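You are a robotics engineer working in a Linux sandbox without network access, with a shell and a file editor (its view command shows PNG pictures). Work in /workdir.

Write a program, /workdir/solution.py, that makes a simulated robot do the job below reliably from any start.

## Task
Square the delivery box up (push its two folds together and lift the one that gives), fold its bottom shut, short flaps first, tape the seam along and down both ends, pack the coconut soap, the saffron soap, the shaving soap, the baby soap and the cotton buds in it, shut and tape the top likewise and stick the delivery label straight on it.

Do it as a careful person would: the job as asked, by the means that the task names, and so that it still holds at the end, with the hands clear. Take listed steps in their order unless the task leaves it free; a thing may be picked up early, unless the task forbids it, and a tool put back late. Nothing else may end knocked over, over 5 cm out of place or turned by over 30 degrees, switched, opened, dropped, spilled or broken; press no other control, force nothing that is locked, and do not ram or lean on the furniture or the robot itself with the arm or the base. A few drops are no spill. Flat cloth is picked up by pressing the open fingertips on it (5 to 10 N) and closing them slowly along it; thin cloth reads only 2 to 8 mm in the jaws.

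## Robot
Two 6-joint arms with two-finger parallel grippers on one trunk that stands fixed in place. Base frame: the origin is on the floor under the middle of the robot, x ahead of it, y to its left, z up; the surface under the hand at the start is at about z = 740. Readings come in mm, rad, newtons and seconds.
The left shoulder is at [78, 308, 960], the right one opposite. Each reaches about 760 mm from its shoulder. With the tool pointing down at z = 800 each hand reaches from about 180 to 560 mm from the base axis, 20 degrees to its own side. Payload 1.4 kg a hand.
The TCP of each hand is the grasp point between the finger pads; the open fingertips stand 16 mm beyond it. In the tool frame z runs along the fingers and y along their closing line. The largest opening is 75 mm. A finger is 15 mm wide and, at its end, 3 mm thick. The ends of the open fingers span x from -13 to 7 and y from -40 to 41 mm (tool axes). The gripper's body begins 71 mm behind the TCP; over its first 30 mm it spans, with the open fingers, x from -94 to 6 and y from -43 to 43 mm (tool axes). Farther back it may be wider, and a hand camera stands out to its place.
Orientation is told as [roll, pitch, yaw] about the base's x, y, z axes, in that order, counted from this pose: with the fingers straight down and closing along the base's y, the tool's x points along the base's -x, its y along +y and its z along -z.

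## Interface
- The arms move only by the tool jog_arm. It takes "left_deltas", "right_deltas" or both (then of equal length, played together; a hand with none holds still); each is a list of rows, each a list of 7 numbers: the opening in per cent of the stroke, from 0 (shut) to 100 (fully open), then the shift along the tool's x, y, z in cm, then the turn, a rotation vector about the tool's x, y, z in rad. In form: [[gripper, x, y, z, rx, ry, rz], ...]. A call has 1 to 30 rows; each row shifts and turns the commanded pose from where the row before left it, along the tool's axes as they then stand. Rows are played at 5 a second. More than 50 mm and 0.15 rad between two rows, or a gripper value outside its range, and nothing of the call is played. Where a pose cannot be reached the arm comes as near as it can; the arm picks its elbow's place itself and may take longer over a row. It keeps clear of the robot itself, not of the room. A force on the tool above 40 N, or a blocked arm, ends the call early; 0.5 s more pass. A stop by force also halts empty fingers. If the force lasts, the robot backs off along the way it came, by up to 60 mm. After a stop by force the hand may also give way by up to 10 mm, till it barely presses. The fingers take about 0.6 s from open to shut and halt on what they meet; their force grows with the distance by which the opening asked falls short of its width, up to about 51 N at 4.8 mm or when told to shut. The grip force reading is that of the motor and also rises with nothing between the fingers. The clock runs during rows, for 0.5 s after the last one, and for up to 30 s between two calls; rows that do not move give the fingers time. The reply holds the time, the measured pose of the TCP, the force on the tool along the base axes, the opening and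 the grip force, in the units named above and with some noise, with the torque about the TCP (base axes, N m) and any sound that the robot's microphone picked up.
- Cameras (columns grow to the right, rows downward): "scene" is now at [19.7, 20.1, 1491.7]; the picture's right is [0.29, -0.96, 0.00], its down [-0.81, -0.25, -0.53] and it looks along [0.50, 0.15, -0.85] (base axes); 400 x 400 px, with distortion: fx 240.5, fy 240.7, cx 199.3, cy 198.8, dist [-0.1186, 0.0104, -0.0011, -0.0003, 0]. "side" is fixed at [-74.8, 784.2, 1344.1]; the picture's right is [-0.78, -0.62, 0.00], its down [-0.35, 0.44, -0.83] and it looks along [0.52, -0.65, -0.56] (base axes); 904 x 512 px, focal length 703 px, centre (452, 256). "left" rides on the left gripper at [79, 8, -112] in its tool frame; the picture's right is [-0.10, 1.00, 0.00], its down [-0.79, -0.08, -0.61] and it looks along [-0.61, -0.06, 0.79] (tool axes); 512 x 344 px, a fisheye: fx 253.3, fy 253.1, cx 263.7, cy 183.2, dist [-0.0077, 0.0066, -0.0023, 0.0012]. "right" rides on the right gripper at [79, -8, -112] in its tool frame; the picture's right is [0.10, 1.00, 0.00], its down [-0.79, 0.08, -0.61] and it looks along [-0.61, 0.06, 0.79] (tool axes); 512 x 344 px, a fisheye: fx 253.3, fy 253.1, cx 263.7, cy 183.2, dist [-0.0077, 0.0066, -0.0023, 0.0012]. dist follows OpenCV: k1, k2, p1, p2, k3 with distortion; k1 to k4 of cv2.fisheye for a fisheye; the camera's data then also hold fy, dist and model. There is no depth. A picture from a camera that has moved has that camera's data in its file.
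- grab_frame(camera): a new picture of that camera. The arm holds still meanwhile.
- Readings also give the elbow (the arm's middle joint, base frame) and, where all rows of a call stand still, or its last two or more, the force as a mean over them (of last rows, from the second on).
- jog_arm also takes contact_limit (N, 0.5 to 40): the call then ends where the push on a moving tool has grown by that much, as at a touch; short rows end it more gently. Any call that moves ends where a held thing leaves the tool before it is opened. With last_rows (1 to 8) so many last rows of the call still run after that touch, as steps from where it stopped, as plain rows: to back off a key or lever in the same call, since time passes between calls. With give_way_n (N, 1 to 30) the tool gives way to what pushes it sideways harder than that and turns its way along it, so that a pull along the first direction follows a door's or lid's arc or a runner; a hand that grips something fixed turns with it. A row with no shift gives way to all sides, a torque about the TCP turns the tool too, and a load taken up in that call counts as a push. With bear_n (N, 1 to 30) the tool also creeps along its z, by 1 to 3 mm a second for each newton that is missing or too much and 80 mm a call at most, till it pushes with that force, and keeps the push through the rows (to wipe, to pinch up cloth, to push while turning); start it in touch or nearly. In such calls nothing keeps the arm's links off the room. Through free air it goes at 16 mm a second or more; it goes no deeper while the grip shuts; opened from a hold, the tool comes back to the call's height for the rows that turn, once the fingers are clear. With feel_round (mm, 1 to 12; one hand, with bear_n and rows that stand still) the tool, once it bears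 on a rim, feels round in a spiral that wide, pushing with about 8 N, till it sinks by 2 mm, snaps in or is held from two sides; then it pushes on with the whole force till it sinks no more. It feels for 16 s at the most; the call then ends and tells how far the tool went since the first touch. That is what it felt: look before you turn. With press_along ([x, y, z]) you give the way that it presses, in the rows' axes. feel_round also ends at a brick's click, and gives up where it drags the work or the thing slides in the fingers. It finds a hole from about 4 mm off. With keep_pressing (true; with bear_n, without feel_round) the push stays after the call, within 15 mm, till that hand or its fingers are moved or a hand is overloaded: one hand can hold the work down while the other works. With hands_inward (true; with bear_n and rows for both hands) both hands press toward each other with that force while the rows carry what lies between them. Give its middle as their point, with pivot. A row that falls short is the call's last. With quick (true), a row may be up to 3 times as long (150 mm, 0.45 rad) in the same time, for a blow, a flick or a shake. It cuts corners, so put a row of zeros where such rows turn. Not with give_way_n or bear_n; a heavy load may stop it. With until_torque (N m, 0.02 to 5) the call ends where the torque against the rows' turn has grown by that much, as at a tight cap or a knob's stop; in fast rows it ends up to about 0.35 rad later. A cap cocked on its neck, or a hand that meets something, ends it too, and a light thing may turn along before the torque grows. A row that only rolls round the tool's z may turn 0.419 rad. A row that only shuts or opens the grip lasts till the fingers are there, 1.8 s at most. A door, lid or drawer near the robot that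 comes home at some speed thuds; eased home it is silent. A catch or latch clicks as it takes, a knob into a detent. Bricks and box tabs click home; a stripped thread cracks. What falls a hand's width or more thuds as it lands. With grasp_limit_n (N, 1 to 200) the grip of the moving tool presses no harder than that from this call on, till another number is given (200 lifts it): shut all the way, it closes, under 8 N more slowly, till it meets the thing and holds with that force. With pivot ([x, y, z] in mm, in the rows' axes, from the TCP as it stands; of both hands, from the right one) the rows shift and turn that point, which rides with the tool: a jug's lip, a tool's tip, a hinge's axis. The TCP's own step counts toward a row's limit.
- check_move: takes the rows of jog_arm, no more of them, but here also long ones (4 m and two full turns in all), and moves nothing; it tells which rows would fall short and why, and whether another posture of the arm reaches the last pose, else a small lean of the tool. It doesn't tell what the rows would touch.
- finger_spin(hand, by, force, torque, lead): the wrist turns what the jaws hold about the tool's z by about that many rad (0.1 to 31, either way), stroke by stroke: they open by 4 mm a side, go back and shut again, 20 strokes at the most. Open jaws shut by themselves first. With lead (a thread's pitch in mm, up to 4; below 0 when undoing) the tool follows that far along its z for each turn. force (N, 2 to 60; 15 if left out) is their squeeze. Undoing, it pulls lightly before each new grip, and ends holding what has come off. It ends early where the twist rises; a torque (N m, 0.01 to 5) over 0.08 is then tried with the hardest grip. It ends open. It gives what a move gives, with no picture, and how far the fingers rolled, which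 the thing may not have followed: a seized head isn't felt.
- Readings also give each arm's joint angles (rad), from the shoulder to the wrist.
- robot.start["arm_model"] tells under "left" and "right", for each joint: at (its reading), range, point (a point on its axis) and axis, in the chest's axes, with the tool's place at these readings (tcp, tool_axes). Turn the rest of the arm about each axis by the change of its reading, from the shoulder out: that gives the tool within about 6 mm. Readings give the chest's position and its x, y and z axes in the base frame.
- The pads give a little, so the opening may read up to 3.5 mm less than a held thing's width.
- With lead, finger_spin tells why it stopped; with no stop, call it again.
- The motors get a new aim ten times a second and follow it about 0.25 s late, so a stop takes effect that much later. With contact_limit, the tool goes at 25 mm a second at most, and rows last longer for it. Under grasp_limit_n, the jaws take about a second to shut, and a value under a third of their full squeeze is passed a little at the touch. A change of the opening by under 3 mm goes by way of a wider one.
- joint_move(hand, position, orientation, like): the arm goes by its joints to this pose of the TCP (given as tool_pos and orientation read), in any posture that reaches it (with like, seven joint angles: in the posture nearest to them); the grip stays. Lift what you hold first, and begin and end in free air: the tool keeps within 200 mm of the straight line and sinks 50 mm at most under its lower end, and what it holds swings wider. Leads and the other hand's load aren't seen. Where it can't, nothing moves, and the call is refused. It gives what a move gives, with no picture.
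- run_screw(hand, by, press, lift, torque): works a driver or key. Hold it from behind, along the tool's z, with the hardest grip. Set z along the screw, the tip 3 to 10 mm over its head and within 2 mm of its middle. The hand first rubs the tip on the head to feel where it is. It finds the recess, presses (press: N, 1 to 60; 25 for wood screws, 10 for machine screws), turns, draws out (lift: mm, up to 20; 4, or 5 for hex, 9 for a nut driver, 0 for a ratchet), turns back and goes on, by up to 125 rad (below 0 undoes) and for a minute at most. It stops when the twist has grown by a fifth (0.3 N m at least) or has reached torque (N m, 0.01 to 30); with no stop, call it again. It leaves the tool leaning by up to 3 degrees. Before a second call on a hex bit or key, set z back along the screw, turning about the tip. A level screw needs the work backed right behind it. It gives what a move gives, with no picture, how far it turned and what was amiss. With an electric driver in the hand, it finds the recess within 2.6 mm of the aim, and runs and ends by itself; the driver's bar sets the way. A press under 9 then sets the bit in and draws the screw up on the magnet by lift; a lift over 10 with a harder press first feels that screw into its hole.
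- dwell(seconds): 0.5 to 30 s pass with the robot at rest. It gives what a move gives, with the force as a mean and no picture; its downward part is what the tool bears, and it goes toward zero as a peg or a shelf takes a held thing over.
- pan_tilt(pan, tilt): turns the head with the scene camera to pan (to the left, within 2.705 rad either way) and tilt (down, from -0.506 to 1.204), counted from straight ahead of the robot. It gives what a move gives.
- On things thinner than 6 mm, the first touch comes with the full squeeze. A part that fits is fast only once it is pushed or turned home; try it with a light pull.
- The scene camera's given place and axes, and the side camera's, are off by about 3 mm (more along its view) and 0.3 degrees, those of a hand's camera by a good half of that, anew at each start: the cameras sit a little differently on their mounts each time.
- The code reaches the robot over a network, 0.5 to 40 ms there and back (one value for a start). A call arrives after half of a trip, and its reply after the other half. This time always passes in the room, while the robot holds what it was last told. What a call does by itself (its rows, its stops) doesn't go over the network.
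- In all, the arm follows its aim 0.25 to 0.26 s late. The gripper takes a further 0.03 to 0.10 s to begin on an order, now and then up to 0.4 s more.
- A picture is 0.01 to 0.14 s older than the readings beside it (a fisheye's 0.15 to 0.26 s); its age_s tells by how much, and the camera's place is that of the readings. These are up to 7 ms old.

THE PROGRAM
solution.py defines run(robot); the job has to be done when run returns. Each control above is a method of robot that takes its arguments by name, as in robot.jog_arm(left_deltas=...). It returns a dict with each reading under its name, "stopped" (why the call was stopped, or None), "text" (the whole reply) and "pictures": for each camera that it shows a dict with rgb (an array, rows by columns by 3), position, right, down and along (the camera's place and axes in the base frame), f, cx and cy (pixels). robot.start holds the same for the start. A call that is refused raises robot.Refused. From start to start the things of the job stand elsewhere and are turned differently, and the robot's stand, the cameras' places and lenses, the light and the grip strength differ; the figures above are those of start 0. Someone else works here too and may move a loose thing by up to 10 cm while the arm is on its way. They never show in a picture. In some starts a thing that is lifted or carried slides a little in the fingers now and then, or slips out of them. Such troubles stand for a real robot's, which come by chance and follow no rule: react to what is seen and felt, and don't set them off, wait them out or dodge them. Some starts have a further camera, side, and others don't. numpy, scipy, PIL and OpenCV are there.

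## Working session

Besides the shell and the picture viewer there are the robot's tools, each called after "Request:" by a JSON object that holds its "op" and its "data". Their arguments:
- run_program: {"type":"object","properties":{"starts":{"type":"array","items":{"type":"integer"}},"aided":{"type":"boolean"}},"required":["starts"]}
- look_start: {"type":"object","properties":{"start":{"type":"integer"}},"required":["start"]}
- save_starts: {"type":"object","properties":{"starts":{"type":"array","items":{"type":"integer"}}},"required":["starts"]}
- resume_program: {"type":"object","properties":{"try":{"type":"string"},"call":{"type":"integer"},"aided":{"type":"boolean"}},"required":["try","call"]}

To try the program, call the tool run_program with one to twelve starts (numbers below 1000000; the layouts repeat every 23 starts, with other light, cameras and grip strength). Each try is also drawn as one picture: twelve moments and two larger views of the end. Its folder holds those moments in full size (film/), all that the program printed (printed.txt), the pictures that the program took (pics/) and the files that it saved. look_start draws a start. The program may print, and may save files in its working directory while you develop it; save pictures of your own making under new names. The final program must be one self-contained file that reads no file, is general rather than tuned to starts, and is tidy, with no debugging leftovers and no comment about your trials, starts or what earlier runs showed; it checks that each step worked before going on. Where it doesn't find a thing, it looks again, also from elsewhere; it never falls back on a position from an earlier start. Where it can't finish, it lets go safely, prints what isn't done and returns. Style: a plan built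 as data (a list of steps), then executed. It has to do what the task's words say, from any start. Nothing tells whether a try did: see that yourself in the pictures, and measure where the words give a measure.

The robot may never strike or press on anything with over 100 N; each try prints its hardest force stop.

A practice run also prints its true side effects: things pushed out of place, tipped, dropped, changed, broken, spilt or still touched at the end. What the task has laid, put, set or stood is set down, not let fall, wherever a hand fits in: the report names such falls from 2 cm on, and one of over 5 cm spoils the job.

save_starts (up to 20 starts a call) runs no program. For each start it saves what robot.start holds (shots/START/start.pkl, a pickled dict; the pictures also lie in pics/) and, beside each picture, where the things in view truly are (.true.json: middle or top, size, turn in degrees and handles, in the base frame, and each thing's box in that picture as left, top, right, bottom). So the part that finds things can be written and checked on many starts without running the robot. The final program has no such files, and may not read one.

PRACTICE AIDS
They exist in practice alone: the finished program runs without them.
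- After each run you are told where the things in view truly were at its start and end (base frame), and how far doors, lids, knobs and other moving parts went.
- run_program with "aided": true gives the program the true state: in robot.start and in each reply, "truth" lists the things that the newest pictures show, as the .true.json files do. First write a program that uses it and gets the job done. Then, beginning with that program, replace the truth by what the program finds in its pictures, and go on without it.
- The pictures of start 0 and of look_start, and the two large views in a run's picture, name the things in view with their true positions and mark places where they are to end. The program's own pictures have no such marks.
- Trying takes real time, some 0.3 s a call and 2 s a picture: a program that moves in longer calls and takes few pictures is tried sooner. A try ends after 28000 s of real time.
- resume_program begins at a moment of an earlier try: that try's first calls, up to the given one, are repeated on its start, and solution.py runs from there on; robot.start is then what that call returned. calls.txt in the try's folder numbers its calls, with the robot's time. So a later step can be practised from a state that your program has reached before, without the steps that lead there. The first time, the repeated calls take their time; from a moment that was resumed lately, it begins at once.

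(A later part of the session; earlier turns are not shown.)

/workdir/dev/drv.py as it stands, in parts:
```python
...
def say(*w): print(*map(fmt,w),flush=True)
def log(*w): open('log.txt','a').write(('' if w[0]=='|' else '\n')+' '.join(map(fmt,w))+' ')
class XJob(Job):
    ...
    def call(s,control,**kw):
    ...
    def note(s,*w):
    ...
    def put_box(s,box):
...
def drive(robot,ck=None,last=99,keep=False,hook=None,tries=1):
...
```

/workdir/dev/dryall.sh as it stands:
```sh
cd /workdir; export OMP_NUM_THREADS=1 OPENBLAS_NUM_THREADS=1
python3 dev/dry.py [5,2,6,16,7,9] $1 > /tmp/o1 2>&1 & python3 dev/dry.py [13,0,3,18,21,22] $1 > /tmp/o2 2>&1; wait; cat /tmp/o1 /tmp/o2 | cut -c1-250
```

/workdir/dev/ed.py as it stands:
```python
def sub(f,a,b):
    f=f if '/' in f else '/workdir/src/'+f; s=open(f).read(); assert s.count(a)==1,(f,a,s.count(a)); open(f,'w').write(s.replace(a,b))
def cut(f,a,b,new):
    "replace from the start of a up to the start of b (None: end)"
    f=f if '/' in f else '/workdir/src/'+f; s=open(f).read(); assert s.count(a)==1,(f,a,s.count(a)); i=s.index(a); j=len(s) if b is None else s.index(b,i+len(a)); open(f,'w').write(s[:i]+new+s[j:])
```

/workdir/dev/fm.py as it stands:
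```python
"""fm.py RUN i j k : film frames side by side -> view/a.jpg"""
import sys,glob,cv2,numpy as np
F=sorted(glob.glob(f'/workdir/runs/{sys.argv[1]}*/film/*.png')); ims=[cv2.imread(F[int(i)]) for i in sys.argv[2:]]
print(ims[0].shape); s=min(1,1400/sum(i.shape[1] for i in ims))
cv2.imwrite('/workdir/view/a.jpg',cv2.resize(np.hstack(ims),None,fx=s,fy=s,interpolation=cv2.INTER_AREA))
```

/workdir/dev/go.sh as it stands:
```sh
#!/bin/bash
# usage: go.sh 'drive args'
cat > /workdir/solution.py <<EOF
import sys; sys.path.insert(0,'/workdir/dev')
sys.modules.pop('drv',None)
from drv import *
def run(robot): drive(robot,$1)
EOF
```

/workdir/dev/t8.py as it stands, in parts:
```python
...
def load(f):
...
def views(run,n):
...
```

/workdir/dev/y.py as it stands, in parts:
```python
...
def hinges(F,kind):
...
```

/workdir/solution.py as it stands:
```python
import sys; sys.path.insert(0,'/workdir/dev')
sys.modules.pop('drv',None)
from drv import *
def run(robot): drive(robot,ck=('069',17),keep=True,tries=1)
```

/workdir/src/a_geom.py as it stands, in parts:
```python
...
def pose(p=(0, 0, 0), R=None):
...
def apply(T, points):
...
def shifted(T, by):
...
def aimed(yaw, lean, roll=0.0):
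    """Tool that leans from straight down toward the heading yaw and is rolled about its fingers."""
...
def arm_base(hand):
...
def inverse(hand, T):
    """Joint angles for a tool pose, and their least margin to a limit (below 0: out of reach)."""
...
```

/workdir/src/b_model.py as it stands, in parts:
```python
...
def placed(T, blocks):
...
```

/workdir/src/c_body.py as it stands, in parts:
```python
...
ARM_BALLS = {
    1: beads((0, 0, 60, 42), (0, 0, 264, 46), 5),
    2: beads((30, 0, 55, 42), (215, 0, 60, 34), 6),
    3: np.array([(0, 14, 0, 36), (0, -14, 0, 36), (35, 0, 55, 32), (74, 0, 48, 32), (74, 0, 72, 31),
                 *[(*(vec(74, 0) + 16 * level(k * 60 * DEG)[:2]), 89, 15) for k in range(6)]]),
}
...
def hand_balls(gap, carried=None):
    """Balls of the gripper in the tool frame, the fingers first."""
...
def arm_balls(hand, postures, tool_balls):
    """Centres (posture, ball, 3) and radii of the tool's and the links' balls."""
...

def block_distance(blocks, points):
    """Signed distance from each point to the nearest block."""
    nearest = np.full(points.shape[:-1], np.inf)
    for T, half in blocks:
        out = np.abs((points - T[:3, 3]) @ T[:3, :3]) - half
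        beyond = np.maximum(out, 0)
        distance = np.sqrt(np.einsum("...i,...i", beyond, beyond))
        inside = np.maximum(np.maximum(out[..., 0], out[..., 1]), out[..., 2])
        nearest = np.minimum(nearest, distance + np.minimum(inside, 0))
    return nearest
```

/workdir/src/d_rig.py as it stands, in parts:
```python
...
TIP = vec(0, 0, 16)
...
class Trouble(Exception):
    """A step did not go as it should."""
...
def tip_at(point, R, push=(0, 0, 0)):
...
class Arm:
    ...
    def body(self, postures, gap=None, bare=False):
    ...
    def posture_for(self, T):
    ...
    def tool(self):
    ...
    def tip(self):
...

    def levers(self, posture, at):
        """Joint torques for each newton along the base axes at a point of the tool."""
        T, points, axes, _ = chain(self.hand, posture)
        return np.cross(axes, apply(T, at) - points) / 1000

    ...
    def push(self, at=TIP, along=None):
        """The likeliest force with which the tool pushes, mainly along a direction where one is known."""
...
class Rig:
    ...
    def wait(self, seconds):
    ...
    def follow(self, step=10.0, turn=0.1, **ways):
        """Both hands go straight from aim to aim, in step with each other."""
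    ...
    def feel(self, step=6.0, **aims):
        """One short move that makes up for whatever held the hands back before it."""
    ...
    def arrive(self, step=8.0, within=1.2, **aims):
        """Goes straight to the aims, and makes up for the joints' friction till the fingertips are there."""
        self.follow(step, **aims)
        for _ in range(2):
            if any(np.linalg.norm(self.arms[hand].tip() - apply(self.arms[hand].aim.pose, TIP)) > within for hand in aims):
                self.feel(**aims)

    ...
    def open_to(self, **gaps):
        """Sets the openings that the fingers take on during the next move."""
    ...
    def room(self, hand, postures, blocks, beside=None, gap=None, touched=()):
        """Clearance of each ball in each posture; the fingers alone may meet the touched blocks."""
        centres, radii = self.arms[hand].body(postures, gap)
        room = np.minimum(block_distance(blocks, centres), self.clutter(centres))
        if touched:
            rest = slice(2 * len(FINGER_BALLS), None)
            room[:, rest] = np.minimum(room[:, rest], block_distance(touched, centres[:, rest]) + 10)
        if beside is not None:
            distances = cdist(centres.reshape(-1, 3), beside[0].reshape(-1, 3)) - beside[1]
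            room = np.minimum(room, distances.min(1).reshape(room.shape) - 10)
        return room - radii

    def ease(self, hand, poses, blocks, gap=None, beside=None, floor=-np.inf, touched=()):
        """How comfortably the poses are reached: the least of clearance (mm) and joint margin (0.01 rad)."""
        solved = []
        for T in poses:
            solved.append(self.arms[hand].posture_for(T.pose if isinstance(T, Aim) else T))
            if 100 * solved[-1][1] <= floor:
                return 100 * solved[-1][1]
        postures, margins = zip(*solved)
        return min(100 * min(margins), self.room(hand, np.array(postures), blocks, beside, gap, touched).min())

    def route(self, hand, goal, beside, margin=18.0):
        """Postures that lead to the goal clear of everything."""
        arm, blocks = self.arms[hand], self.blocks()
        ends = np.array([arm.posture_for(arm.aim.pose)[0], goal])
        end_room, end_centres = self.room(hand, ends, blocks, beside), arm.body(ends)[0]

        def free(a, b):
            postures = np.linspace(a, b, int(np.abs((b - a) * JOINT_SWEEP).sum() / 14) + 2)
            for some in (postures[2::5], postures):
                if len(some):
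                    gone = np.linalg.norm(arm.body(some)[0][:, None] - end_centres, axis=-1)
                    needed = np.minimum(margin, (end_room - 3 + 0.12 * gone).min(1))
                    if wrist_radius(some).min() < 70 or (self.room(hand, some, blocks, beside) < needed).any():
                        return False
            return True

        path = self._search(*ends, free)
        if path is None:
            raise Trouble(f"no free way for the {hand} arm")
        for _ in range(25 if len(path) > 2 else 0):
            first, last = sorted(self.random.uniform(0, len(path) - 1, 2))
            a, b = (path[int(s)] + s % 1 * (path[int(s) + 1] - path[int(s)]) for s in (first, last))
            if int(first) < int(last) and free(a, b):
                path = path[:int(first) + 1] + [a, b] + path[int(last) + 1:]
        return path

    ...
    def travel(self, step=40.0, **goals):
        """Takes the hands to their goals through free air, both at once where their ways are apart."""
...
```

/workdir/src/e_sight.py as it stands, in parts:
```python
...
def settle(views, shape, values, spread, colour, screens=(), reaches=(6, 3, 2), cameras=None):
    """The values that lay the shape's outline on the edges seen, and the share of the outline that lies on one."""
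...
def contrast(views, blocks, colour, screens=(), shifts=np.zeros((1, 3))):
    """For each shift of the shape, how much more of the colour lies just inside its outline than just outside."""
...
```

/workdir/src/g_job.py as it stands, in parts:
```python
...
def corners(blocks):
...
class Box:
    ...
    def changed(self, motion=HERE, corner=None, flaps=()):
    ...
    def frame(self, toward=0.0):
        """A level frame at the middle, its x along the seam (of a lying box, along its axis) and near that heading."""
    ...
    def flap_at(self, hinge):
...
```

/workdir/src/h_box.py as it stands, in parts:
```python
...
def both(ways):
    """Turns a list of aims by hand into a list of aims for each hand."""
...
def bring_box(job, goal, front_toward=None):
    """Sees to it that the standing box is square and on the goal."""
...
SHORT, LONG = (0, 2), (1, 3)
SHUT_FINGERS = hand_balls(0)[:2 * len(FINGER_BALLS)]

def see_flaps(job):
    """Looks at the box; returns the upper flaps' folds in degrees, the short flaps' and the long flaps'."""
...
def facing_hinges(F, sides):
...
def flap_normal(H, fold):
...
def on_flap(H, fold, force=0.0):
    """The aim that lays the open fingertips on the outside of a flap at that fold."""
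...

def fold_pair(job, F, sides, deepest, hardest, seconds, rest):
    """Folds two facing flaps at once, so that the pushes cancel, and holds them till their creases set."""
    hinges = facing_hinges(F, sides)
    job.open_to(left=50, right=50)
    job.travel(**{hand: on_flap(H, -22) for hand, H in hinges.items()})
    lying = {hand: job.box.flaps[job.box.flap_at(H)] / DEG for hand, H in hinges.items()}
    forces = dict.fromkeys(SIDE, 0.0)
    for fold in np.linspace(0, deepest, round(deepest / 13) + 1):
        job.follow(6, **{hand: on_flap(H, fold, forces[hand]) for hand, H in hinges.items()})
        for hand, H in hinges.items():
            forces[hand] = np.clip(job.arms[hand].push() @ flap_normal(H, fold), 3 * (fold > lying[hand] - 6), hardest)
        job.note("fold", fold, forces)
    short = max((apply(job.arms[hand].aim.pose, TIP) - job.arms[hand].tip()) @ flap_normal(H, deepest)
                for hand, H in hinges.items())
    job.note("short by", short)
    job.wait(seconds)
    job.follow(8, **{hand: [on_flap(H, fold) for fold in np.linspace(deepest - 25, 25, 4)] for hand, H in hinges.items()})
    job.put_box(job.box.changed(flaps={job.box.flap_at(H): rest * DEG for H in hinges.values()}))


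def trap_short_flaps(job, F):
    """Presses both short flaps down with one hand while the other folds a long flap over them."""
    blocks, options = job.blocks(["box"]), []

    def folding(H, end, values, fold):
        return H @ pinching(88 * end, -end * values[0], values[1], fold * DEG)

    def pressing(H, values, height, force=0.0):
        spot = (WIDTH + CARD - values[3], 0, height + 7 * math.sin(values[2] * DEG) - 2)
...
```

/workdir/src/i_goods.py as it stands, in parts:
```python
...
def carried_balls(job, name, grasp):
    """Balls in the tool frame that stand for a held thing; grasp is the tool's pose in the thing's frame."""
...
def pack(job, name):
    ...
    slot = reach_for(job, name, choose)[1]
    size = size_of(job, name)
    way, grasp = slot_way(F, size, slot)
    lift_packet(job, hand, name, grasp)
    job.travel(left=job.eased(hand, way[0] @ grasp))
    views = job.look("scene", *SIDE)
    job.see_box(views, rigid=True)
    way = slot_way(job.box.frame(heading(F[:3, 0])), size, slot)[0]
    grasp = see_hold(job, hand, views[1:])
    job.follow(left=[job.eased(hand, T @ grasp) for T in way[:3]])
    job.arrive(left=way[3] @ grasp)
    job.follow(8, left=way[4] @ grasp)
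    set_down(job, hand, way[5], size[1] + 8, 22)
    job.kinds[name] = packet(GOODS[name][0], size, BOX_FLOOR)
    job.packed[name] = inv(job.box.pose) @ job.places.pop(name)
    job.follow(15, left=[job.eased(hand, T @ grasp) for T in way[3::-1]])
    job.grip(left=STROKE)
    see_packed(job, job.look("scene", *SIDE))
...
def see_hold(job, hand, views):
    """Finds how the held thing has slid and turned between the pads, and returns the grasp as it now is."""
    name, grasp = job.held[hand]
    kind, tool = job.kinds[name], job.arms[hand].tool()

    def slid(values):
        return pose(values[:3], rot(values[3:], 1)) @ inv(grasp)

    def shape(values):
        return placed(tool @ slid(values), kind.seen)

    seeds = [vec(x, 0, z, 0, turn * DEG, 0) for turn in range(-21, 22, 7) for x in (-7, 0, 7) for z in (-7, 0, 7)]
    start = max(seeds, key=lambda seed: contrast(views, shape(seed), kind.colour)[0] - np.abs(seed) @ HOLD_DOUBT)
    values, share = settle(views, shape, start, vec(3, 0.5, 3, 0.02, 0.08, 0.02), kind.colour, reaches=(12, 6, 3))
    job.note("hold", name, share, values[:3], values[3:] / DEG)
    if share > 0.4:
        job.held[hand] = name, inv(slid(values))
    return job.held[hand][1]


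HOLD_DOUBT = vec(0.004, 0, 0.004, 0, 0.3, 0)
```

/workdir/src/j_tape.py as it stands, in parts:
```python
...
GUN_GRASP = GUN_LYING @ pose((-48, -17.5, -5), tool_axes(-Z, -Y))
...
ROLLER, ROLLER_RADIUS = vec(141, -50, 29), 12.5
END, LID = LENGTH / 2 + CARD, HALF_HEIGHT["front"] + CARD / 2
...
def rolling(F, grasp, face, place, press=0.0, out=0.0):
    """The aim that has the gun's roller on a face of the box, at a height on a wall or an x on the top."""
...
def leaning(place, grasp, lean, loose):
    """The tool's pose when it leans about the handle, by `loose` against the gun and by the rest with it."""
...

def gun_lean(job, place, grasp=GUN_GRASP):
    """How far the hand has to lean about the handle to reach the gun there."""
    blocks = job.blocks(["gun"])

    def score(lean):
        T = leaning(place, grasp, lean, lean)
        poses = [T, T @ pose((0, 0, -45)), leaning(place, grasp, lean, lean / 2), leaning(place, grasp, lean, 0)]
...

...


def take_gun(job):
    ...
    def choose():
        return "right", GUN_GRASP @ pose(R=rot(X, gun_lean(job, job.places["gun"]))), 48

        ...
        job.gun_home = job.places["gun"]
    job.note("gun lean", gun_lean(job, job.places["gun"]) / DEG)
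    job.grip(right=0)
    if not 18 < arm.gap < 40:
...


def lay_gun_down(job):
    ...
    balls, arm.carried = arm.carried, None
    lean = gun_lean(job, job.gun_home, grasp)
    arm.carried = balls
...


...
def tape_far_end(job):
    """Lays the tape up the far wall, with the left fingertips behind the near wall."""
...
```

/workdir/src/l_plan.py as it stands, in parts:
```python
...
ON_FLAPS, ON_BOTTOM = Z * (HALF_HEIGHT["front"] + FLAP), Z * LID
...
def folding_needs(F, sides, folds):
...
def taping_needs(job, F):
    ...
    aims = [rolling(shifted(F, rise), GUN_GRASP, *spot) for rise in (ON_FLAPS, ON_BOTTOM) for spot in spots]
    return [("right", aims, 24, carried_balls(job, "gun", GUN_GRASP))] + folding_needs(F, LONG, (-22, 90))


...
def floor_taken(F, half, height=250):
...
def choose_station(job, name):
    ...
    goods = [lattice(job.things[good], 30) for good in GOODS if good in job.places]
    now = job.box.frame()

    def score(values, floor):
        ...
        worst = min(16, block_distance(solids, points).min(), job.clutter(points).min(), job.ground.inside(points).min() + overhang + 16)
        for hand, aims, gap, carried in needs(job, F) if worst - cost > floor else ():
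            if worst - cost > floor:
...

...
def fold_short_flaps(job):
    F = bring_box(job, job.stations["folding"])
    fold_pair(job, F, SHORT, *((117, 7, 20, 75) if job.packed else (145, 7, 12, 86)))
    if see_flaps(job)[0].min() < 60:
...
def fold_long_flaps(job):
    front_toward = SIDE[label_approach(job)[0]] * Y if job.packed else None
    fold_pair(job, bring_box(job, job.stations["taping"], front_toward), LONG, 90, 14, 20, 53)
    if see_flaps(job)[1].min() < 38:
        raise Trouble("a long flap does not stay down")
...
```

```bash
cd /workdir; PYTHONPATH=dev python3 - <<'E'
from ed import *
cut('d_rig.py','        solved = []\n','    def route','''        postures, worst = [], np.inf
        for T in poses:
            posture, margin = self.arms[hand].posture_for(T.pose if isinstance(T, Aim) else T)
            postures.append(posture)
            worst = min(worst, 100 * margin, 500 * margin - 4)
            if worst <= floor:
                return worst
        return min(worst, self.room(hand, np.array(postures), blocks, beside, gap, touched).min())

''')
cut('h_box.py','def fold_pair','def trap_short','''def under_hinge(H, out=0.0, force=0.0):
    """The aim that puts the open fingertips against the wall, just below a flap's crease."""
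    return tip_at(apply(H, (-CARD / 2 - 5 - out, 0, -9)), H[:3, :3] @ aimed(0, 45 * DEG), force * H[:3, 0])


def fold_flaps(job, hinges, deepest, hardest, seconds, rest, backing=None):
    """Folds flaps and holds them till their creases set. The pushes cancel: a hand folds the facing flap or backs the wall."""
    def aims(fold):
        found = {hand: on_flap(hinges[hand], fold, force) for hand, force in forces.items()}
        if backing:
            found[backing] = under_hinge(hinges[backing], max(0, -fold), sum(forces.values()) * math.cos(fold * DEG))
        return found

    forces = {hand: 0.0 for hand in SIDE if hand != backing}
    flaps = {hand: job.box.flap_at(hinges[hand]) for hand in forces}
    job.open_to(left=50, right=50)
    job.travel(**aims(-22))
    for fold in np.linspace(0, deepest, round(deepest / 13) + 1):
        job.follow(6, **aims(fold))
        for hand, flap in flaps.items():
            touching = fold > job.box.flaps[flap] / DEG - 6
            forces[hand] = np.clip(job.arms[hand].push() @ flap_normal(hinges[hand], fold), 3 * touching, hardest)
    short = max(job.arms[hand].shortfall() @ flap_normal(hinges[hand], deepest) for hand in flaps)
    job.note("short by", short, forces)
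    if short < JAMMED:
        job.wait(seconds)
    forces = dict.fromkeys(forces, 0.0)
    job.follow(8, **both([aims(fold) for fold in np.linspace(deepest - 25, -15 if backing else 25, 4)]))
    job.put_box(job.box.changed(flaps=dict.fromkeys(flaps.values(), rest * DEG)))
    if short >= JAMMED:
        raise Trouble("the flaps jam")


''')
sub('h_box.py','SHUT_FINGERS = ','JAMMED = 11.0\nSHUT_FINGERS = ')
sub('d_rig.py','''    def levers(self''','''    def shortfall(self):
        return apply(self.aim.pose, TIP) - self.tip()

    def levers(self''')
sub('d_rig.py','np.linalg.norm(self.arms[hand].tip() - apply(self.arms[hand].aim.pose, TIP)) > within','np.linalg.norm(self.arms[hand].shortfall()) > within')
f='l_plan.py'
sub(f,'fold_pair(job, F, SHORT, *(','fold_flaps(job, facing_hinges(F, SHORT), *(')
cut(f,'    fold_pair(job, bring_box','    if see_flaps(job)[1].min() < 38','''    hinges = facing_hinges(bring_box(job, job.stations["taping"], front_toward), LONG)
    folds = {hand: job.box.flaps[job.box.flap_at(H)] / DEG for hand, H in hinges.items()}
    if abs(folds["left"] - folds["right"]) > 20:
        fold_flaps(job, hinges, 70, 14, 10, 38, backing=max(folds, key=folds.get))
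        see_flaps(job)
    fold_flaps(job, facing_hinges(job.box.frame(), LONG), 90, 14, 20, 53)
''')
sub(f,'''    return [("right", aims, 24, carried_balls(job, "gun", GUN_GRASP))] + folding_needs(F, LONG, (-22, 90))''',
'''    backing = [(hand, [under_hinge(H, 22)], 50, None) for hand, H in facing_hinges(shifted(F, ON_BOTTOM), LONG).items()]
    return [("right", aims, 24, carried_balls(job, "gun", GUN_GRASP))] + backing + folding_needs(F, LONG, (-22, 90))''')
sub(f,'''    now = job.box.frame()
''','''    now, right = job.box.frame(), job.arms["right"]
    lean = gun_lean(job, job.gun_home, GUN_GRASP, job.blocks(["box", "gun", *GOODS]))
    at_gun = right.body(right.posture_for(leaning(job.gun_home, GUN_GRASP, lean, lean))[0], 48)
''')
sub(f,'''        for hand, aims, gap, carried in needs(job, F) if''','''        if name == "taping":
            worst = min(worst, (block_distance(floor_taken(F, (END, WIDTH / 2), 215), at_gun[0]) - at_gun[1]).min() - 10)
        for hand, aims, gap, carried in needs(job, F) if''')
f='j_tape.py'
sub(f,'def gun_lean(job, place, grasp=GUN_GRASP):','def gun_lean(job, place, grasp, blocks):')
sub(f,'''there."""
    blocks = job.blocks(["gun"])

''','''there."""
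''')
sub(f,'''gun_lean(job, job.places["gun"]))), 48''','''gun_lean(job, job.places["gun"], GUN_GRASP, job.blocks(["gun"])))), 48''')
sub(f,'''    job.note("gun lean", gun_lean(job, job.places["gun"]) / DEG)
''','''    job.note("gun lean", gun_lean(job, job.places["gun"], GUN_GRASP, job.blocks(["gun"])) / DEG)
''')
sub(f,'gun_lean(job, job.gun_home, grasp)','gun_lean(job, job.gun_home, grasp, job.blocks())')
f='i_goods.py'
sub(f,'''    grasp = see_hold(job, hand, views[1:])
''','''    hanging = corners(placed(grasp @ inv(see_hold(job, hand, views[1:])), job.kinds[name].solid))
    grasp = shifted(grasp, -vec(*hanging.mean(0)[:2], hanging[:, 2].min()))
    job.held[hand] = name, grasp
''')
cut(f,'    def slid(values):','HOLD_DOUBT =','''    seats = [view.pose for view in views]

    def slid(values):
        return pose(values[:3], rot(values[3:6], 1)) @ inv(grasp)

    def shape(values):
        return placed(tool @ slid(values), kind.seen)

    def cameras(values):
        return [T if view.camera == hand else shifted(T, values[6:]) for view, T in zip(views, seats)]

    seeds = [vec(x, 0, z, 0, turn * DEG, 0) for turn in range(-21, 22, 7) for x in (-7, 0, 7) for z in (-7, 0, 7)]
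    start = max(seeds, key=lambda seed: contrast(views, shape(seed), kind.colour)[0] - np.abs(seed) @ HOLD_DOUBT)
    values, share = settle(views, shape, np.r_[start, 0, 0, 0], vec(3, 0.5, 3, 0.02, 0.08, 0.02, 1, 1, 1), kind.colour,
                           (), (12, 6, 3), cameras)
    job.note("hold", name, share, values[:3], values[3:6] / DEG, values[6:])
    if share > 0.4:
        job.held[hand] = name, inv(slid(values))
    return job.held[hand][1]


''')
sub(f,'''job.arms[hand].tool()

    seats''','''job.arms[hand].tool()
    seats''')
E
export OMP_NUM_THREADS=1 OPENBLAS_NUM_THREADS=1; cat > /tmp/a.py <<'E'
import sys; sys.path.insert(0,'/workdir/dev')
from t8 import *
for r,n in (('068',434),('068',471),('068',507),('068',543),('069',543),('069',579)):
    job,V=views(r,n); see_hold(job,'left',V[1:])
E
python3 /tmp/a.py; grep hold runs/06[56]*/log.txt; dev/dryall.sh
```

```text
   434 hold shaving soap 0.63 [-1.8 -0.09 -0.69] [0.17 -2.2 -0.66] [-0.56 -0.29 -0.47]
   471 hold coconut soap 1.0 [1.3 -0.01 1.8] [0.33 0.27 -0.05] [-0.47 -0.21 -0.36]
   507 hold baby soap 0.95 [-1.3 -0.08 -0.64] [0.12 -0.00 -0.73] [0.16 -0.51 -0.48]
   543 hold cotton buds 0.72 [-1.0 0.01 4.1] [0.88 -8.7 0.78] [-1.6 -0.45 -0.74]
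   543 hold cotton buds 0.82 [-3.4 0.15 0.66] [2.3 1.2 0.11] [-2.6 -0.00 -0.62]
   579 hold saffron soap 0.93 [-1.1 0.23 -0.39] [-0.37 0.41 0.85] [-1.1 -0.76 -0.51]
runs/065_start0/log.txt:   266 hold gun 0.45 [-0.24 -0.29 -3.4] [0.07 1.4 -0.98] 
runs/065_start0/log.txt:   291 hold gun 0.57 [-4.0 -0.33 -13] [0.43 -10 -0.13] 
runs/066_start0/log.txt:   266 hold gun 0.75 [1.1 -0.05 -0.43] [-0.97 2.0 -1.5] 
runs/066_start0/log.txt:   291 hold gun 0.66 [0.47 0.09 -0.42] [-0.42 -0.24 -0.69] 
runs/066_start0/log.txt:   347 hold gun 0.50 [0.49 0.06 -4.1] [-0.08 -0.32 1.4] 
5 ok calls 515 pics 140 t 1081 cpu 47 {}
2 ok calls 502 pics 137 t 1057 cpu 44 {}
6 ok calls 509 pics 140 t 1046 cpu 48 {}
16 FAILED step 24: Trouble('the right camera has no place to look from') stick_label:87 watch_box:121 view_of:115
7 FAILED step 19: Trouble('no hand reaches a flap to turn the box by') fold_long_flaps:157 bring_box:246 swing_box:212
9 FAILED step 11: Trouble('the hands have no room to turn the box') turn_up:137 tip_forward:152
13 ok calls 500 pics 137 t 1017 cpu 49 {}
0 ok calls 507 pics 137 t 1081 cpu 46 {}
3 ok calls 513 pics 140 t 1080 cpu 45 {}
18 ok calls 523 pics 143 t 1098 cpu 50 {}
21 ok calls 495 pics 137 t 1048 cpu 43 {}
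22 ok calls 501 pics 137 t 1049 cpu 45 {}
```

```bash
cd /workdir; dev/go.sh "ck=('070',19),keep=True,tries=1,hook=lambda j:choose_station(j,'taping')"
```

```text
(no output)
```

Request:
{"op": "resume_program", "data": {"try": "070_start0", "call": 655, "aided": true}}

```text
start 0: the program ran to its end; ended at 1247 s after 73 calls; force stops 0; side effects: order gun is still touched; picture: runs/071_start0/film.png
truly, at the start (base frame, mm): delivery box middle [358.0, 175.0, 742.0], turned -89.0 degrees; coconut soap middle [277.0, 392.0, 766.0], turned -56.0 degrees; delivery box inside top [313.0, 174.0, 813.0], turned -89.0 degrees; saffron soap middle [357.0, 453.0, 766.0], turned -81.0 degrees; shaving soap middle [365.0, 361.0, 760.0], turned 25.0 degrees; baby soap middle [513.0, 462.0, 764.0], turned 101.0 degrees; cotton buds middle [598.0, 399.0, 762.0], turned 103.0 degrees; delivery label middle [360.0, -126.0, 815.0], turned -88.0 degrees; delivery box back bottom flap middle [273.0, 34.0, 751.0], turned to 0.0 degrees (shut 90.0, open 0.0); delivery box back wall middle [359.0, 35.0, 751.0], turned to 178.0 degrees (shut 90.0, open 0.0); display hook middle [352.0, 542.0, 751.0], turned -87.0 degrees; delivery box front bottom flap middle [271.0, 174.0, 742.0], turned to 0.0 degrees (shut 90.0, open 0.0); label feeder middle [398.0, -125.0, 777.0], turned -88.0 degrees; delivery box back top flap middle [446.0, 36.0, 751.0], turned to 0.0 degrees (shut 90.0, open 0.0); red price ticket middle [465.0, 535.0, 755.0], turned -87.0 degrees; delivery box left bottom flap middle [275.0, 204.0, 748.0], turned to 0.0 degrees (shut 90.0, open 0.0)
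truly, at the end (base frame, mm): delivery box middle [406.0, 210.0, 792.0], turned 3.0 degrees; coconut soap middle [458.0, 183.0, 773.0], turned -174.0 degrees; baby soap middle [459.0, 140.0, 771.0], turned 4.0 degrees; delivery label middle [360.0, -126.0, 815.0], turned -88.0 degrees; red tape gun middle [570.0, 156.0, 964.0], turned -22.0 degrees; delivery box left top flap middle [345.0, 135.0, 841.0], turned to 87.5 degrees (shut 90.0, open 0.0); delivery box left wall middle [309.0, 133.0, 792.0], turned to 89.2 degrees (shut 90.0, open 0.0); delivery box right top flap middle [477.0, 142.0, 841.0], turned to 87.5 degrees (shut 90.0, open 0.0); delivery box front top flap middle [408.0, 182.0, 865.0], turned to 52.8 degrees (shut 90.0, open 0.0); delivery box back top flap middle [414.0, 95.0, 865.0], turned to 52.8 degrees (shut 90.0, open 0.0); delivery box right wall middle [513.0, 144.0, 792.0], turned to 89.2 degrees (shut 90.0, open 0.0); delivery box back wall middle [416.0, 67.0, 792.0], turned to 90.8 degrees (shut 90.0, open 0.0); delivery box leaflet middle [746.0, 280.0, 873.0], turned -90.0 degrees; label feeder middle [398.0, -125.0, 777.0], turned -88.0 degrees; display hook middle [352.0, 542.0, 751.0], turned -87.0 degrees
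truly, parts that move: delivery box back bottom flap turns from 90 (shut) to 0 (open) degrees: 0 at the start, 0 to 90 on the way, 90 at the end; delivery box back wall turns from 90 (shut) to 0 (open) degrees: 178 at the start, 90.8 to 178 on the way, 90.8 at the end; delivery box front bottom flap turns from 90 (shut) to 0 (open) degrees: 0 at the start, 0 to 90.1 on the way, 90 at the end; delivery box back top flap turns from 90 (shut) to 0 (open) degrees: 0 at the start, -0.8 to 90.3 on the way, 52.8 at the end; delivery box left bottom flap turns from 90 (shut) to 0 (open) degrees: 0 at the start, 0 to 89.8 on the way, 89.7 at the end; delivery box left top flap turns from 90 (shut) to 0 (open) degrees: 1.2 at the start, 1.2 to 123.1 on the way, 87.5 at the end; delivery box front top flap turns from 90 (shut) to 0 (open) degrees: -0.4 at the start, -0.6 to 90.3 on the way, 52.8 at the end; delivery box right top flap turns from 90 (shut) to 0 (open) degrees: 0.4 at the start, 0.4 to 123.1 on the way, 87.5 at the end
728 TROUBLE a hand could not go all the way tape_far_end:140 travel:321 follow:194 play:177
FAILED step 20 call 728:
```

```bash
cd /workdir; cat runs/071_start0/log.txt | cut -c1-320
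```

```text
   655 station taping 8.3 [401 143 2.5] 
STEP 19 call 655 t 1087: fold the top's long flaps 
   655 label left 8.0 [70 45 1.0] 
   655 label right 8.0 [70 45 1.0] 
   655 swing (4 -7 5 9) right 
   672 box 0.93 [6 2 1 89 0 87 39 84] | err [3 1 0] r=88 b=39 l=84 c=88 
   679 short by -1.2 (11) 
   687 box 0.90 [1 -1 1 89 41 87 40 87] | err [3 0 0] f=42 r=86 b=39 l=87 c=89 
   697 short by 3.8 (9.5 8.5) 
   705 box 0.90 [0 1 0 90 54 87 54 87] | err [2 3 0] f=53 r=88 b=53 l=88 c=89 
   cpu 10 
STEP 20 call 705 t 1208: tape the top seam down its far end 
   708 close look gun 0.87 (0.81 0.00) | err [1 3] 0 
   713 close look gun 0.81 (3.6 0.00) | err [3 0] 0 
   718 close look gun 0.61 (0.67 0.01) | err [4 0] 1 
   718 gun lean 18 
   720 gun gap 22 
   725 box 0.87 [-1 1 1 90] | err [1 6 0] f=53 r=88 b=53 l=88 c=89 
   727 hold gun 0.62 [-1.4 -0.06 -2.3] [-0.70 2.0 -1.4] [0.28 0.19 0.42] 
   727 helper 26 [-69 35 23] 
  ! 728 jog_arm ["left hand out of reach, approached as far as the arm can: row 18 (row 18: the arm would meet the robot's body; short by 4.0 mm and 0.07 rad)"] [-0.54 -0.08 0.03 -0.30 0.19 0.85] [0.00 -0.06 0.01 -0.10 0.00 -0.01] 
   728 TROUBLE a hand could not go all the way tape_far_end:140 travel:321 follow:194 play:177 
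FAILED step 20 call 728: Stopped('a hand could not go all the way') attempt:228 tape_far_end:140 travel:321 follow:194 play:177 
```

```bash
cd /workdir; export OMP_NUM_THREADS=1 OPENBLAS_NUM_THREADS=1; cat > /tmp/a.py <<'E'
import sys; sys.path.insert(0,'/workdir/dev')
from t8 import *
import j_tape
job,V=views('071',727)
F=job.box.frame(); j_tape.ready_to_tape=lambda job:(F,GUN_GRASP)
def play(tr,**k):
    a=job.arms['left']
    for i,(aim,c) in enumerate(tr['left']):
        q=inverse('left',c)[0]; C,r=arm_balls('left',q,hand_balls(0)); d=block_distance(FIXED['trunk'],C[0])-r
        n=len(hand_balls(0)); own=np.linalg.norm(C[0,:n]-arm_base('left'),axis=1)-r[:n]; up=(cdist(C[0,:n],C[0,n:n+11])-r[:n,None]-r[n:n+11])
        if i>12: say(i+1,c[:3,3],q,d.min(),d.argmin(),C[0,d.argmin()],own.min(),up.min(),np.unravel_index(up.argmin(),up.shape))
    raise SystemExit
job.play=play
tape_far_end(job)
E
python3 /tmp/a.py; python3 dev/fm.py 071 -1 -2
```

```text
   727 helper 26 [-69 35 23]
14 [230 207 952] [0.42 -0.34 2.6 0.85 -1.0 -0.50] 78 48 [220 314 950] 97 22 (40 10)
15 [226 203 950] [0.38 -0.35 2.6 0.84 -1.0 -0.43] 81 52 [206 297 959] 86 16 (62 0)
16 [222 198 947] [0.34 -0.37 2.6 0.83 -1.0 -0.35] 81 52 [209 294 959] 76 9.5 (62 0)
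17 [219 195 945] [0.30 -0.38 2.6 0.82 -1.0 -0.28] 80 56 [189 279 963] 66 4.5 (62 0)
18 [216 191 942] [0.26 -0.39 2.6 0.80 -1.0 -0.21] 77 1 [216 179 936] 56 1.4 (62 0)
19 [213 187 940] [0.22 -0.40 2.6 0.79 -1.0 -0.13] 73 1 [213 176 933] 48 0.55 (62 0)
20 [211 184 937] [0.18 -0.42 2.6 0.78 -1.0 -0.06] 69 1 [210 173 930] 40 2.2 (62 0)
21 [209 181 935] [0.14 -0.43 2.6 0.77 -1.00 0.01] 66 1 [208 170 928] 35 3.2 (63 0)
22 [207 178 933] [0.11 -0.44 2.6 0.76 -0.99 0.09] 63 1 [206 167 925] 33 6.0 (63 0)
23 [206 175 932] [0.07 -0.45 2.6 0.74 -0.99 0.16] 60 1 [204 164 923] 34 11 (63 0)
24 [205 171 930] [0.03 -0.47 2.6 0.73 -0.98 0.23] 58 1 [203 161 921] 35 17 (63 0)
25 [204 168 929] [-0.01 -0.48 2.6 0.72 -0.98 0.30] 57 1 [202 158 920] 38 24 (40 10)
26 [203 165 928] [-0.05 -0.49 2.6 0.71 -0.97 0.38] 54 62 [126 290 939] 43 24 (40 10)
27 [203 161 928] [-0.09 -0.51 2.6 0.69 -0.97 0.45] 49 62 [135 291 934] 51 24 (40 10)
28 [203 157 927] [-0.13 -0.52 2.6 0.68 -0.96 0.52] 45 62 [145 292 930] 60 25 (40 10)
29 [209 155 915] [-0.19 -0.50 2.6 0.61 -0.90 0.57] 36 62 [158 293 921] 75 25 (40 10)
30 [216 152 902] [-0.25 -0.47 2.6 0.54 -0.82 0.60] 28 62 [172 293 913] 90 25 (40 10)
31 [223 149 891] [-0.31 -0.44 2.7 0.46 -0.75 0.64] 24 62 [186 291 906] 106 26 (40 10)
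32 [230 145 880] [-0.37 -0.41 2.7 0.39 -0.68 0.68] 20 63 [184 283 903] 121 26 (40 10)
33 [238 140 870] [-0.44 -0.38 2.7 0.30 -0.60 0.71] 21 63 [197 279 897] 135 26 (40 10)
34 [247 136 858] [-0.51 -0.34 2.7 0.20 -0.49 0.74] 25 63 [208 274 891] 148 26 (40 10)
35 [256 130 848] [-0.58 -0.29 2.7 0.10 -0.39 0.76] 31 63 [218 268 885] 156 26 (40 10)
36 [260 127 843] [-0.62 -0.26 2.7 0.04 -0.33 0.77] 35 63 [222 263 883] 157 26 (40 10)
37 [263 126 839] [-0.64 -0.24 2.8 -0.01 -0.28 0.76] 33 53 [209 164 902] 157 26 (40 10)
(400, 640, 3)
```

View /workdir/view/a.jpg

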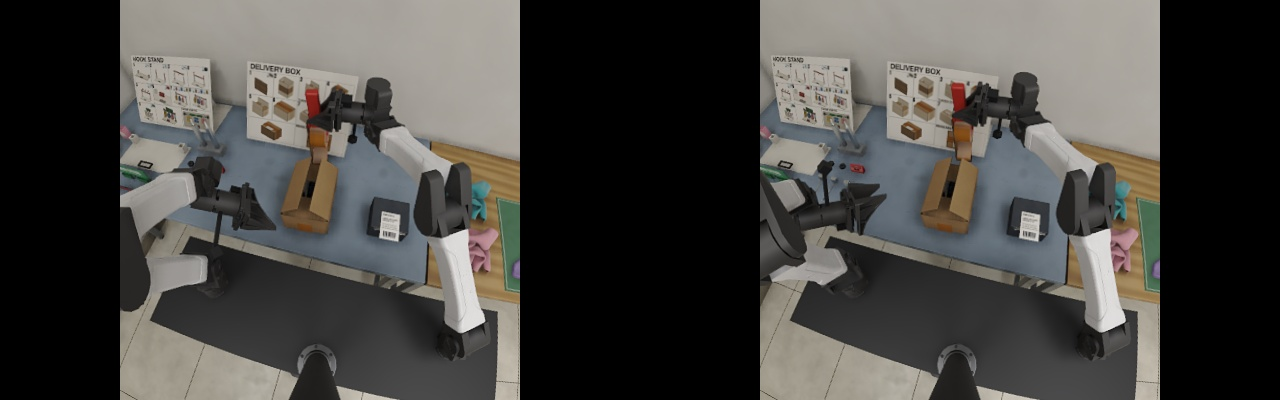

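```bash
cd /workdir; PYTHONPATH=dev python3 - <<'E'
from ed import *
sub('d_rig.py','''        if touched:
            rest''','''        links = sum(len(balls) for balls in ARM_BALLS.values())
        room[:, :-links] = np.minimum(room[:, :-links], shoulder_distance(hand, centres[:, 4 - links], centres[:, :-links]))
        if touched:
            rest''')
sub('c_body.py','''def block_distance''','''def shoulder_distance(hand, elbows, points):
    """Distance from each posture's points to the arm's own shoulder and upper arm."""
    foot = arm_base(hand) - 20 * Z
    ways, along = points - foot, (elbows - foot)[:, None]
    share = np.clip((ways * along).sum(-1, keepdims=True) / (along ** 2).sum(-1, keepdims=True), 0, 1)
    return np.linalg.norm(ways - share * along, axis=-1) - 62


def block_distance''')
E
dev/go.sh "ck=('071',20),keep=True,tries=1"
```

```text
(no output)
```

Request:
{"op": "resume_program", "data": {"try": "071_start0", "call": 705, "aided": true}}

```text
start 0: the program ran to its end; ended at 1390 s after 158 calls; force stops 0; side effects: order carton left is still touched; order gun is still touched; picture: runs/072_start0/film.png
truly, at the start (base frame, mm): delivery box middle [358.0, 175.0, 742.0], turned -89.0 degrees; coconut soap middle [277.0, 392.0, 766.0], turned -56.0 degrees; delivery box inside top [313.0, 174.0, 813.0], turned -89.0 degrees; saffron soap middle [357.0, 453.0, 766.0], turned -81.0 degrees; shaving soap middle [365.0, 361.0, 760.0], turned 25.0 degrees; baby soap middle [513.0, 462.0, 764.0], turned 101.0 degrees; cotton buds middle [598.0, 399.0, 762.0], turned 103.0 degrees; delivery label middle [360.0, -126.0, 815.0], turned -88.0 degrees; delivery box back bottom flap middle [273.0, 34.0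, 751.0], turned to 0.0 degrees (shut 90.0, open 0.0); delivery box back wall middle [359.0, 35.0, 751.0], turned to 178.0 degrees (shut 90.0, open 0.0); display hook middle [352.0, 542.0, 751.0], turned -87.0 degrees; delivery box front bottom flap middle [271.0, 174.0, 742.0], turned to 0.0 degrees (shut 90.0, open 0.0); label feeder middle [398.0, -125.0, 777.0], turned -88.0 degrees; delivery box back top flap middle [446.0, 36.0, 751.0], turned to 0.0 degrees (shut 90.0, open 0.0); red price ticket middle [465.0, 535.0, 755.0], turned -87.0 degrees; delivery box left bottom flap middle [275.0, 204.0, 748.0], turned to 0.0 degrees (shut 90.0, open 0.0)
truly, at the end (base frame, mm): delivery box middle [264.0, 234.0, 792.0], turned -1.0 degrees; delivery box inside top [262.0, 162.0, 748.0], turned -1.0 degrees; cotton buds middle [208.0, 124.0, 769.0], turned 165.0 degrees; delivery label middle [360.0, -126.0, 815.0], turned -88.0 degrees; red tape gun middle [358.0, 110.0, 967.0], turned -12.0 degrees; delivery box right top flap middle [330.0, 161.0, 839.0], turned to 89.7 degrees (shut 90.0, open 0.0); delivery box back top flap middle [264.0, 126.0, 843.0], turned to 89.9 degrees (shut 90.0, open 0.0); delivery box front top flap middle [263.0, 198.0, 843.0], turned to 89.8 degrees (shut 90.0, open 0.0); delivery box left top flap middle [197.0, 164.0, 839.0], turned to 89.7 degrees (shut 90.0, open 0.0); delivery box right wall middle [365.0, 160.0, 792.0], turned to 89.1 degrees (shut 90.0, open 0.0); delivery box back wall middle [263.0, 90.0, 792.0], turned to 90.9 degrees (shut 90.0, open 0.0); delivery box left wall middle [162.0, 164.0, 792.0], turned to 89.1 degrees (shut 90.0, open 0.0); display hook middle [352.0, 542.0, 751.0], turned -87.0 degrees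; display hook middle [352.0, 603.0, 751.0], turned -92.0 degrees; label feeder middle [398.0, -125.0, 777.0], turned -88.0 degrees; display hook middle [352.0, 659.0, 751.0], turned -88.0 degrees
truly, parts that move: delivery box back bottom flap turns from 90 (shut) to 0 (open) degrees: 0 at the start, 0 to 90 on the way, 90 at the end; delivery box back wall turns from 90 (shut) to 0 (open) degrees: 178 at the start, 90.8 to 178 on the way, 90.9 at the end; delivery box front bottom flap turns from 90 (shut) to 0 (open) degrees: 0 at the start, 0 to 0 on the way, 0 at the end; delivery box back top flap turns from 90 (shut) to 0 (open) degrees: 0 at the start, 0 to 90.4 on the way, 89.9 at the end; delivery box left bottom flap turns from 90 (shut) to 0 (open) degrees: 0 at the start, 0 to 0 on the way, 0 at the end; delivery box right top flap turns from 90 (shut) to 0 (open) degrees: 87.5 at the start, 86.3 to 90 on the way, 89.7 at the end; delivery box front top flap turns from 90 (shut) to 0 (open) degrees: 1 at the start, 1 to 90.3 on the way, 89.8 at the end; delivery box right wall turns from 90 (shut) to 0 (open) degrees: 88.2 at the start, 88.2 to 89.2 on the way, 89.1 at the end
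863 TROUBLE stopped in row 2 (right hand): the arm was blocked; the commanded pose is now the measured one tape_top:183 roll_along:123 step:117 feel:199 follow:194 play:177
FAILED step 21 call 863:
```

```bash
cd /workdir; cat runs/072_start0/log.txt | cut -c1-320
```

```text
STEP 20 call 705 t 1208: tape the top seam down its far end 
   708 close look gun 0.87 (0.95 0.00) | err [2 3] 0 
   713 close look gun 0.77 (3.9 0.01) | err [2 0] 0 
   718 close look gun 0.59 (2.8 0.02) | err [3 2] 1 
   718 gun lean 18 
   720 gun gap 22 
   725 box 0.87 [-1 1 1 90] | err [2 5 0] f=53 r=88 b=53 l=88 c=89 
   727 hold gun 0.59 [-2.9 -0.14 -2.2] [0.14 0.94 -1.7] [0.27 0.24 0.44] 
   727 helper 26 [-69 35 23] 
  ! 738 jog_arm ['heard: snap, rip'] [0.02 0.01 -0.03 -0.10 0.03 0.02] [0.03 -0.04 0.01 -0.01 0.08 0.12] 
   744 rolled [1.0 0.00 0.00] 4 3 [114 -0.35 45] 
   cpu 3.5 
STEP 21 call 745 t 1265: tape the top seam along 
   750 box 0.87 [-3 -3 0 90] | err [2 4 0] f=52 r=88 b=53 l=87 c=89 
   752 hold gun 0.55 [-0.35 0.07 0.37] [0.32 0.06 -0.17] [0.30 -0.02 0.39] 
   752 helper 25 [-64 -8.0 35] 
   760 flaps held [-66 -8.0 58] [0.16 0.74 -18] 
  ! 761 jog_arm ['heard: snap'] [0.01 -0.05 0.00 -0.10 -0.00 -0.00] 
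   777 rolled [0.00 0.00 1.0] 4 5 [24 2.2 70] 
   791 rolled [0.00 0.00 1.0] 8 5 [117 -14 47] 
   805 rolled [0.00 0.00 1.0] 8 5 [83 -21 36] 
  ! 810 jog_arm ['heard: snap'] [0.00 -0.04 0.01 -0.10 0.00 0.01] 
   829 rolled [0.00 0.00 1.0] 0 7 [-87 1.6 72] 
   849 rolled [0.00 0.00 1.0] 0 7 [-36 -26 2.8] 
  ! 863 jog_arm stopped in row 2 (right hand): the arm was blocked; the commanded pose is now the measured one [0.09 -0.04 0.05 0.13 0.32 0.34] 
   863 TROUBLE stopped in row 2 (right hand): the arm was blocked; the commanded pose is now the measured one tape_top:183 roll_along:123 step:117 feel:199 follow:194 play:177 
FAILED step 21 call 863: Stopped('stopped in row 2 (right hand): the arm was blocked; the commanded pose is now the measured one') attempt:228 tape_top:183 roll_along:123 step:117 feel:199 follow:194 play:177 
```

```bash
cd /workdir; grep -v "close look\|cpu" runs/066_start0/log.txt | cut -c1-150; ls runs/072_start0/film | tr '\n' ' '; python3 - <<'E'
import cv2,glob,numpy as np
F=sorted(glob.glob('/workdir/runs/072*/film/*.png')); ims=[cv2.resize(cv2.imread(F[i])[50:290,200:440],None,fx=1.4,fy=1.4) for i in (6,7,8,9)]
cv2.imwrite('/workdir/view/a.jpg',np.hstack(ims))
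E
```

```text
STEP 7 call 243 t 470: tape the bottom seam down its far end 
   243 gun lean 22 0.03 
   258 gun gap 22 
   259 gun gap 22 
   264 box 0.79 [1 2 1 88] | err [4 3 1] f=53 r=88 b=53 l=88 c=89 
   266 hold gun 0.75 [1.1 -0.05 -0.43] [-0.97 2.0 -1.5] 
   266 helper 66 [-1.4 36 41] 
   283 rolled [1.0 0.00 0.00] 3 3 [105 0.89 43] 
STEP 8 call 284 t 528: tape the bottom seam along 
   289 box 0.90 [-9 -6 2 88] | err [5 2 1] f=53 r=88 b=53 l=88 c=89 
   291 hold gun 0.66 [0.47 0.09 -0.42] [-0.42 -0.24 -0.69] 
   291 helper 39 [-65 -5.6 43] 
   299 flaps held [-66 -7.0 58] [0.42 1.0 -18] 
   316 rolled [0.00 0.00 1.0] 5 5 [21 2.1 68] 
   340 rolled [0.00 0.00 1.0] 7 7 [-93 3.7 71] 
STEP 9 call 341 t 599: tape the bottom seam down its near end 
   345 box 0.82 [-2 2 0 88] | err [5 2 1] f=90 r=90 b=90 l=90 c=88 
   347 hold gun 0.50 [0.49 0.06 -4.1] [-0.08 -0.32 1.4] 
   347 helper 39 [15 43 25] 
   364 rolled [-1.0 -0.00 -0.00] 3 3 [-111 -0.44 -4.2] 
  ! 366 jog_arm ['heard: snap'] 
STEP 10 call 366 t 633: put the tape gun back 
   376 gun back 0.00 (958 1.3) 
   376 TROUBLE the tape gun is not back in its place put_gun_back:72 
FAILED step 10 call 376: Trouble('the tape gun is not back in its place') attempt:218 put_gun_back:72 
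00_1087s.png 01_1144s.png 02_1144s.png 03_1206s.png 04_1206s.png 05_1237s.png 06_1237s.png 07_1275s.png 08_1275s.png 09_1343s.png 10_1343s.png 11_1390s.png 
```

View /workdir/view/a.jpg

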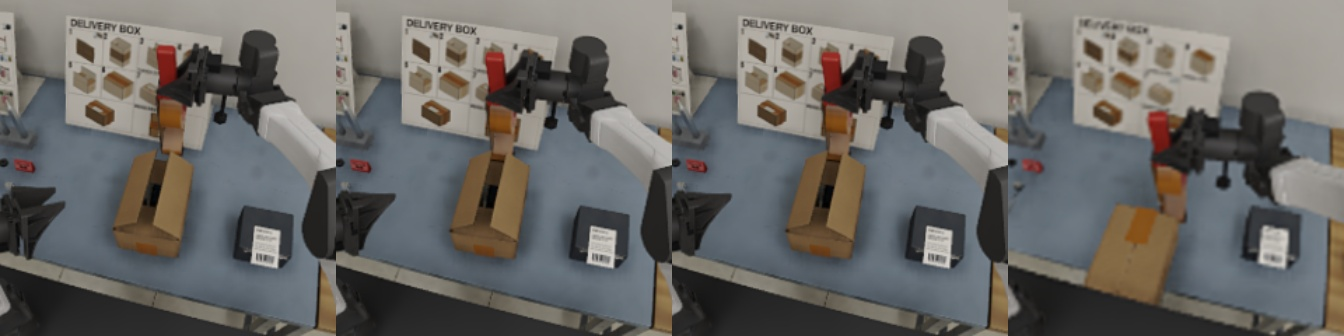

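```bash
cd /workdir; python3 - <<'E'
import json,glob
for t in json.load(open(glob.glob('shots/4/pics/*scene.true.json')[0])):
    if 'gun' in t['name'] or 'tape' in t['name']: print(t)
E
grep -n "rip\|snap" runs/04[0-7]*/printed.txt | cut -c1-130 | awk 'NR%2==0' | head -40
```

```text
runs/040_start4/printed.txt:21:! 164 jog_arm ['heard: rip']
runs/040_start4/printed.txt:34:! 177 jog_arm ['heard: snap']
runs/041_start4/printed.txt:6:! 175 jog_arm ['heard: rip']
runs/041_start4/printed.txt:11:! 178 jog_arm ['heard: rip']
runs/041_start4/printed.txt:22:! 187 jog_arm ['the left upper arm leant on something, up to 9 N', 'heard: rip']
runs/042_start4/printed.txt:10:! 205 jog_arm ['heard: rip']
runs/043_start4/printed.txt:17:! 162 jog_arm ['heard: rip']
runs/043_start4/printed.txt:26:! 169 jog_arm ['heard: rip']
runs/045_start4/printed.txt:18:! 148 jog_arm ['heard: snap']
runs/046_start4/printed.txt:5:! 205 jog_arm ['heard: rip']
runs/047_start4/printed.txt:7:! 210 jog_arm ['heard: rip']
runs/047_start4/printed.txt:18:! 219 jog_arm ['heard: rip']Traceback (most recent call last):
  File "<stdin>", line 3, in <module>
TypeError: string indices must be integers, not 'str'
```

```bash
cd /workdir; cat > solution.py <<'E'
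import sys; sys.path.insert(0,'/workdir/dev')
sys.modules.pop('drv',None)
from drv import *
import j_tape
def roll(job,F,face,start,end,steady=None):
    grasp=job.held['right'][1]
    def step(place,press,out=0.):
        n=job.rips
        job.feel(right=rolling(F,grasp,face,place,press,out),left=steady(0,press))
        p=apply(inv(F)@job.arms['right'].tool()@inv(grasp),ROLLER)
        log('|',place,p.round().astype(int),'R'*(job.rips-n))
    def pic(n):
        r=job.call('grab_frame',camera='scene'); cv2.imwrite(f'p{n}.png',r['pictures']['scene']['rgb'][...,::-1]); T=job.truth
        log('true far wall',apply(inv(F),T['delivery box right wall']['centre']),T['red tape gun'] if n==0 else '')
    step(80,0,4); step(80,2); pic(0)
    for x in range(80,5,-4): step(x,5)
    pic(1)
    for x in range(12,93,4): step(x,5)
    pic(2)
    step(90,0,12)
    raise Trouble('end')
j_tape.roll_along=roll
def run(robot): drive(robot,ck=('072',21))
E
```

```text
(no output)
```

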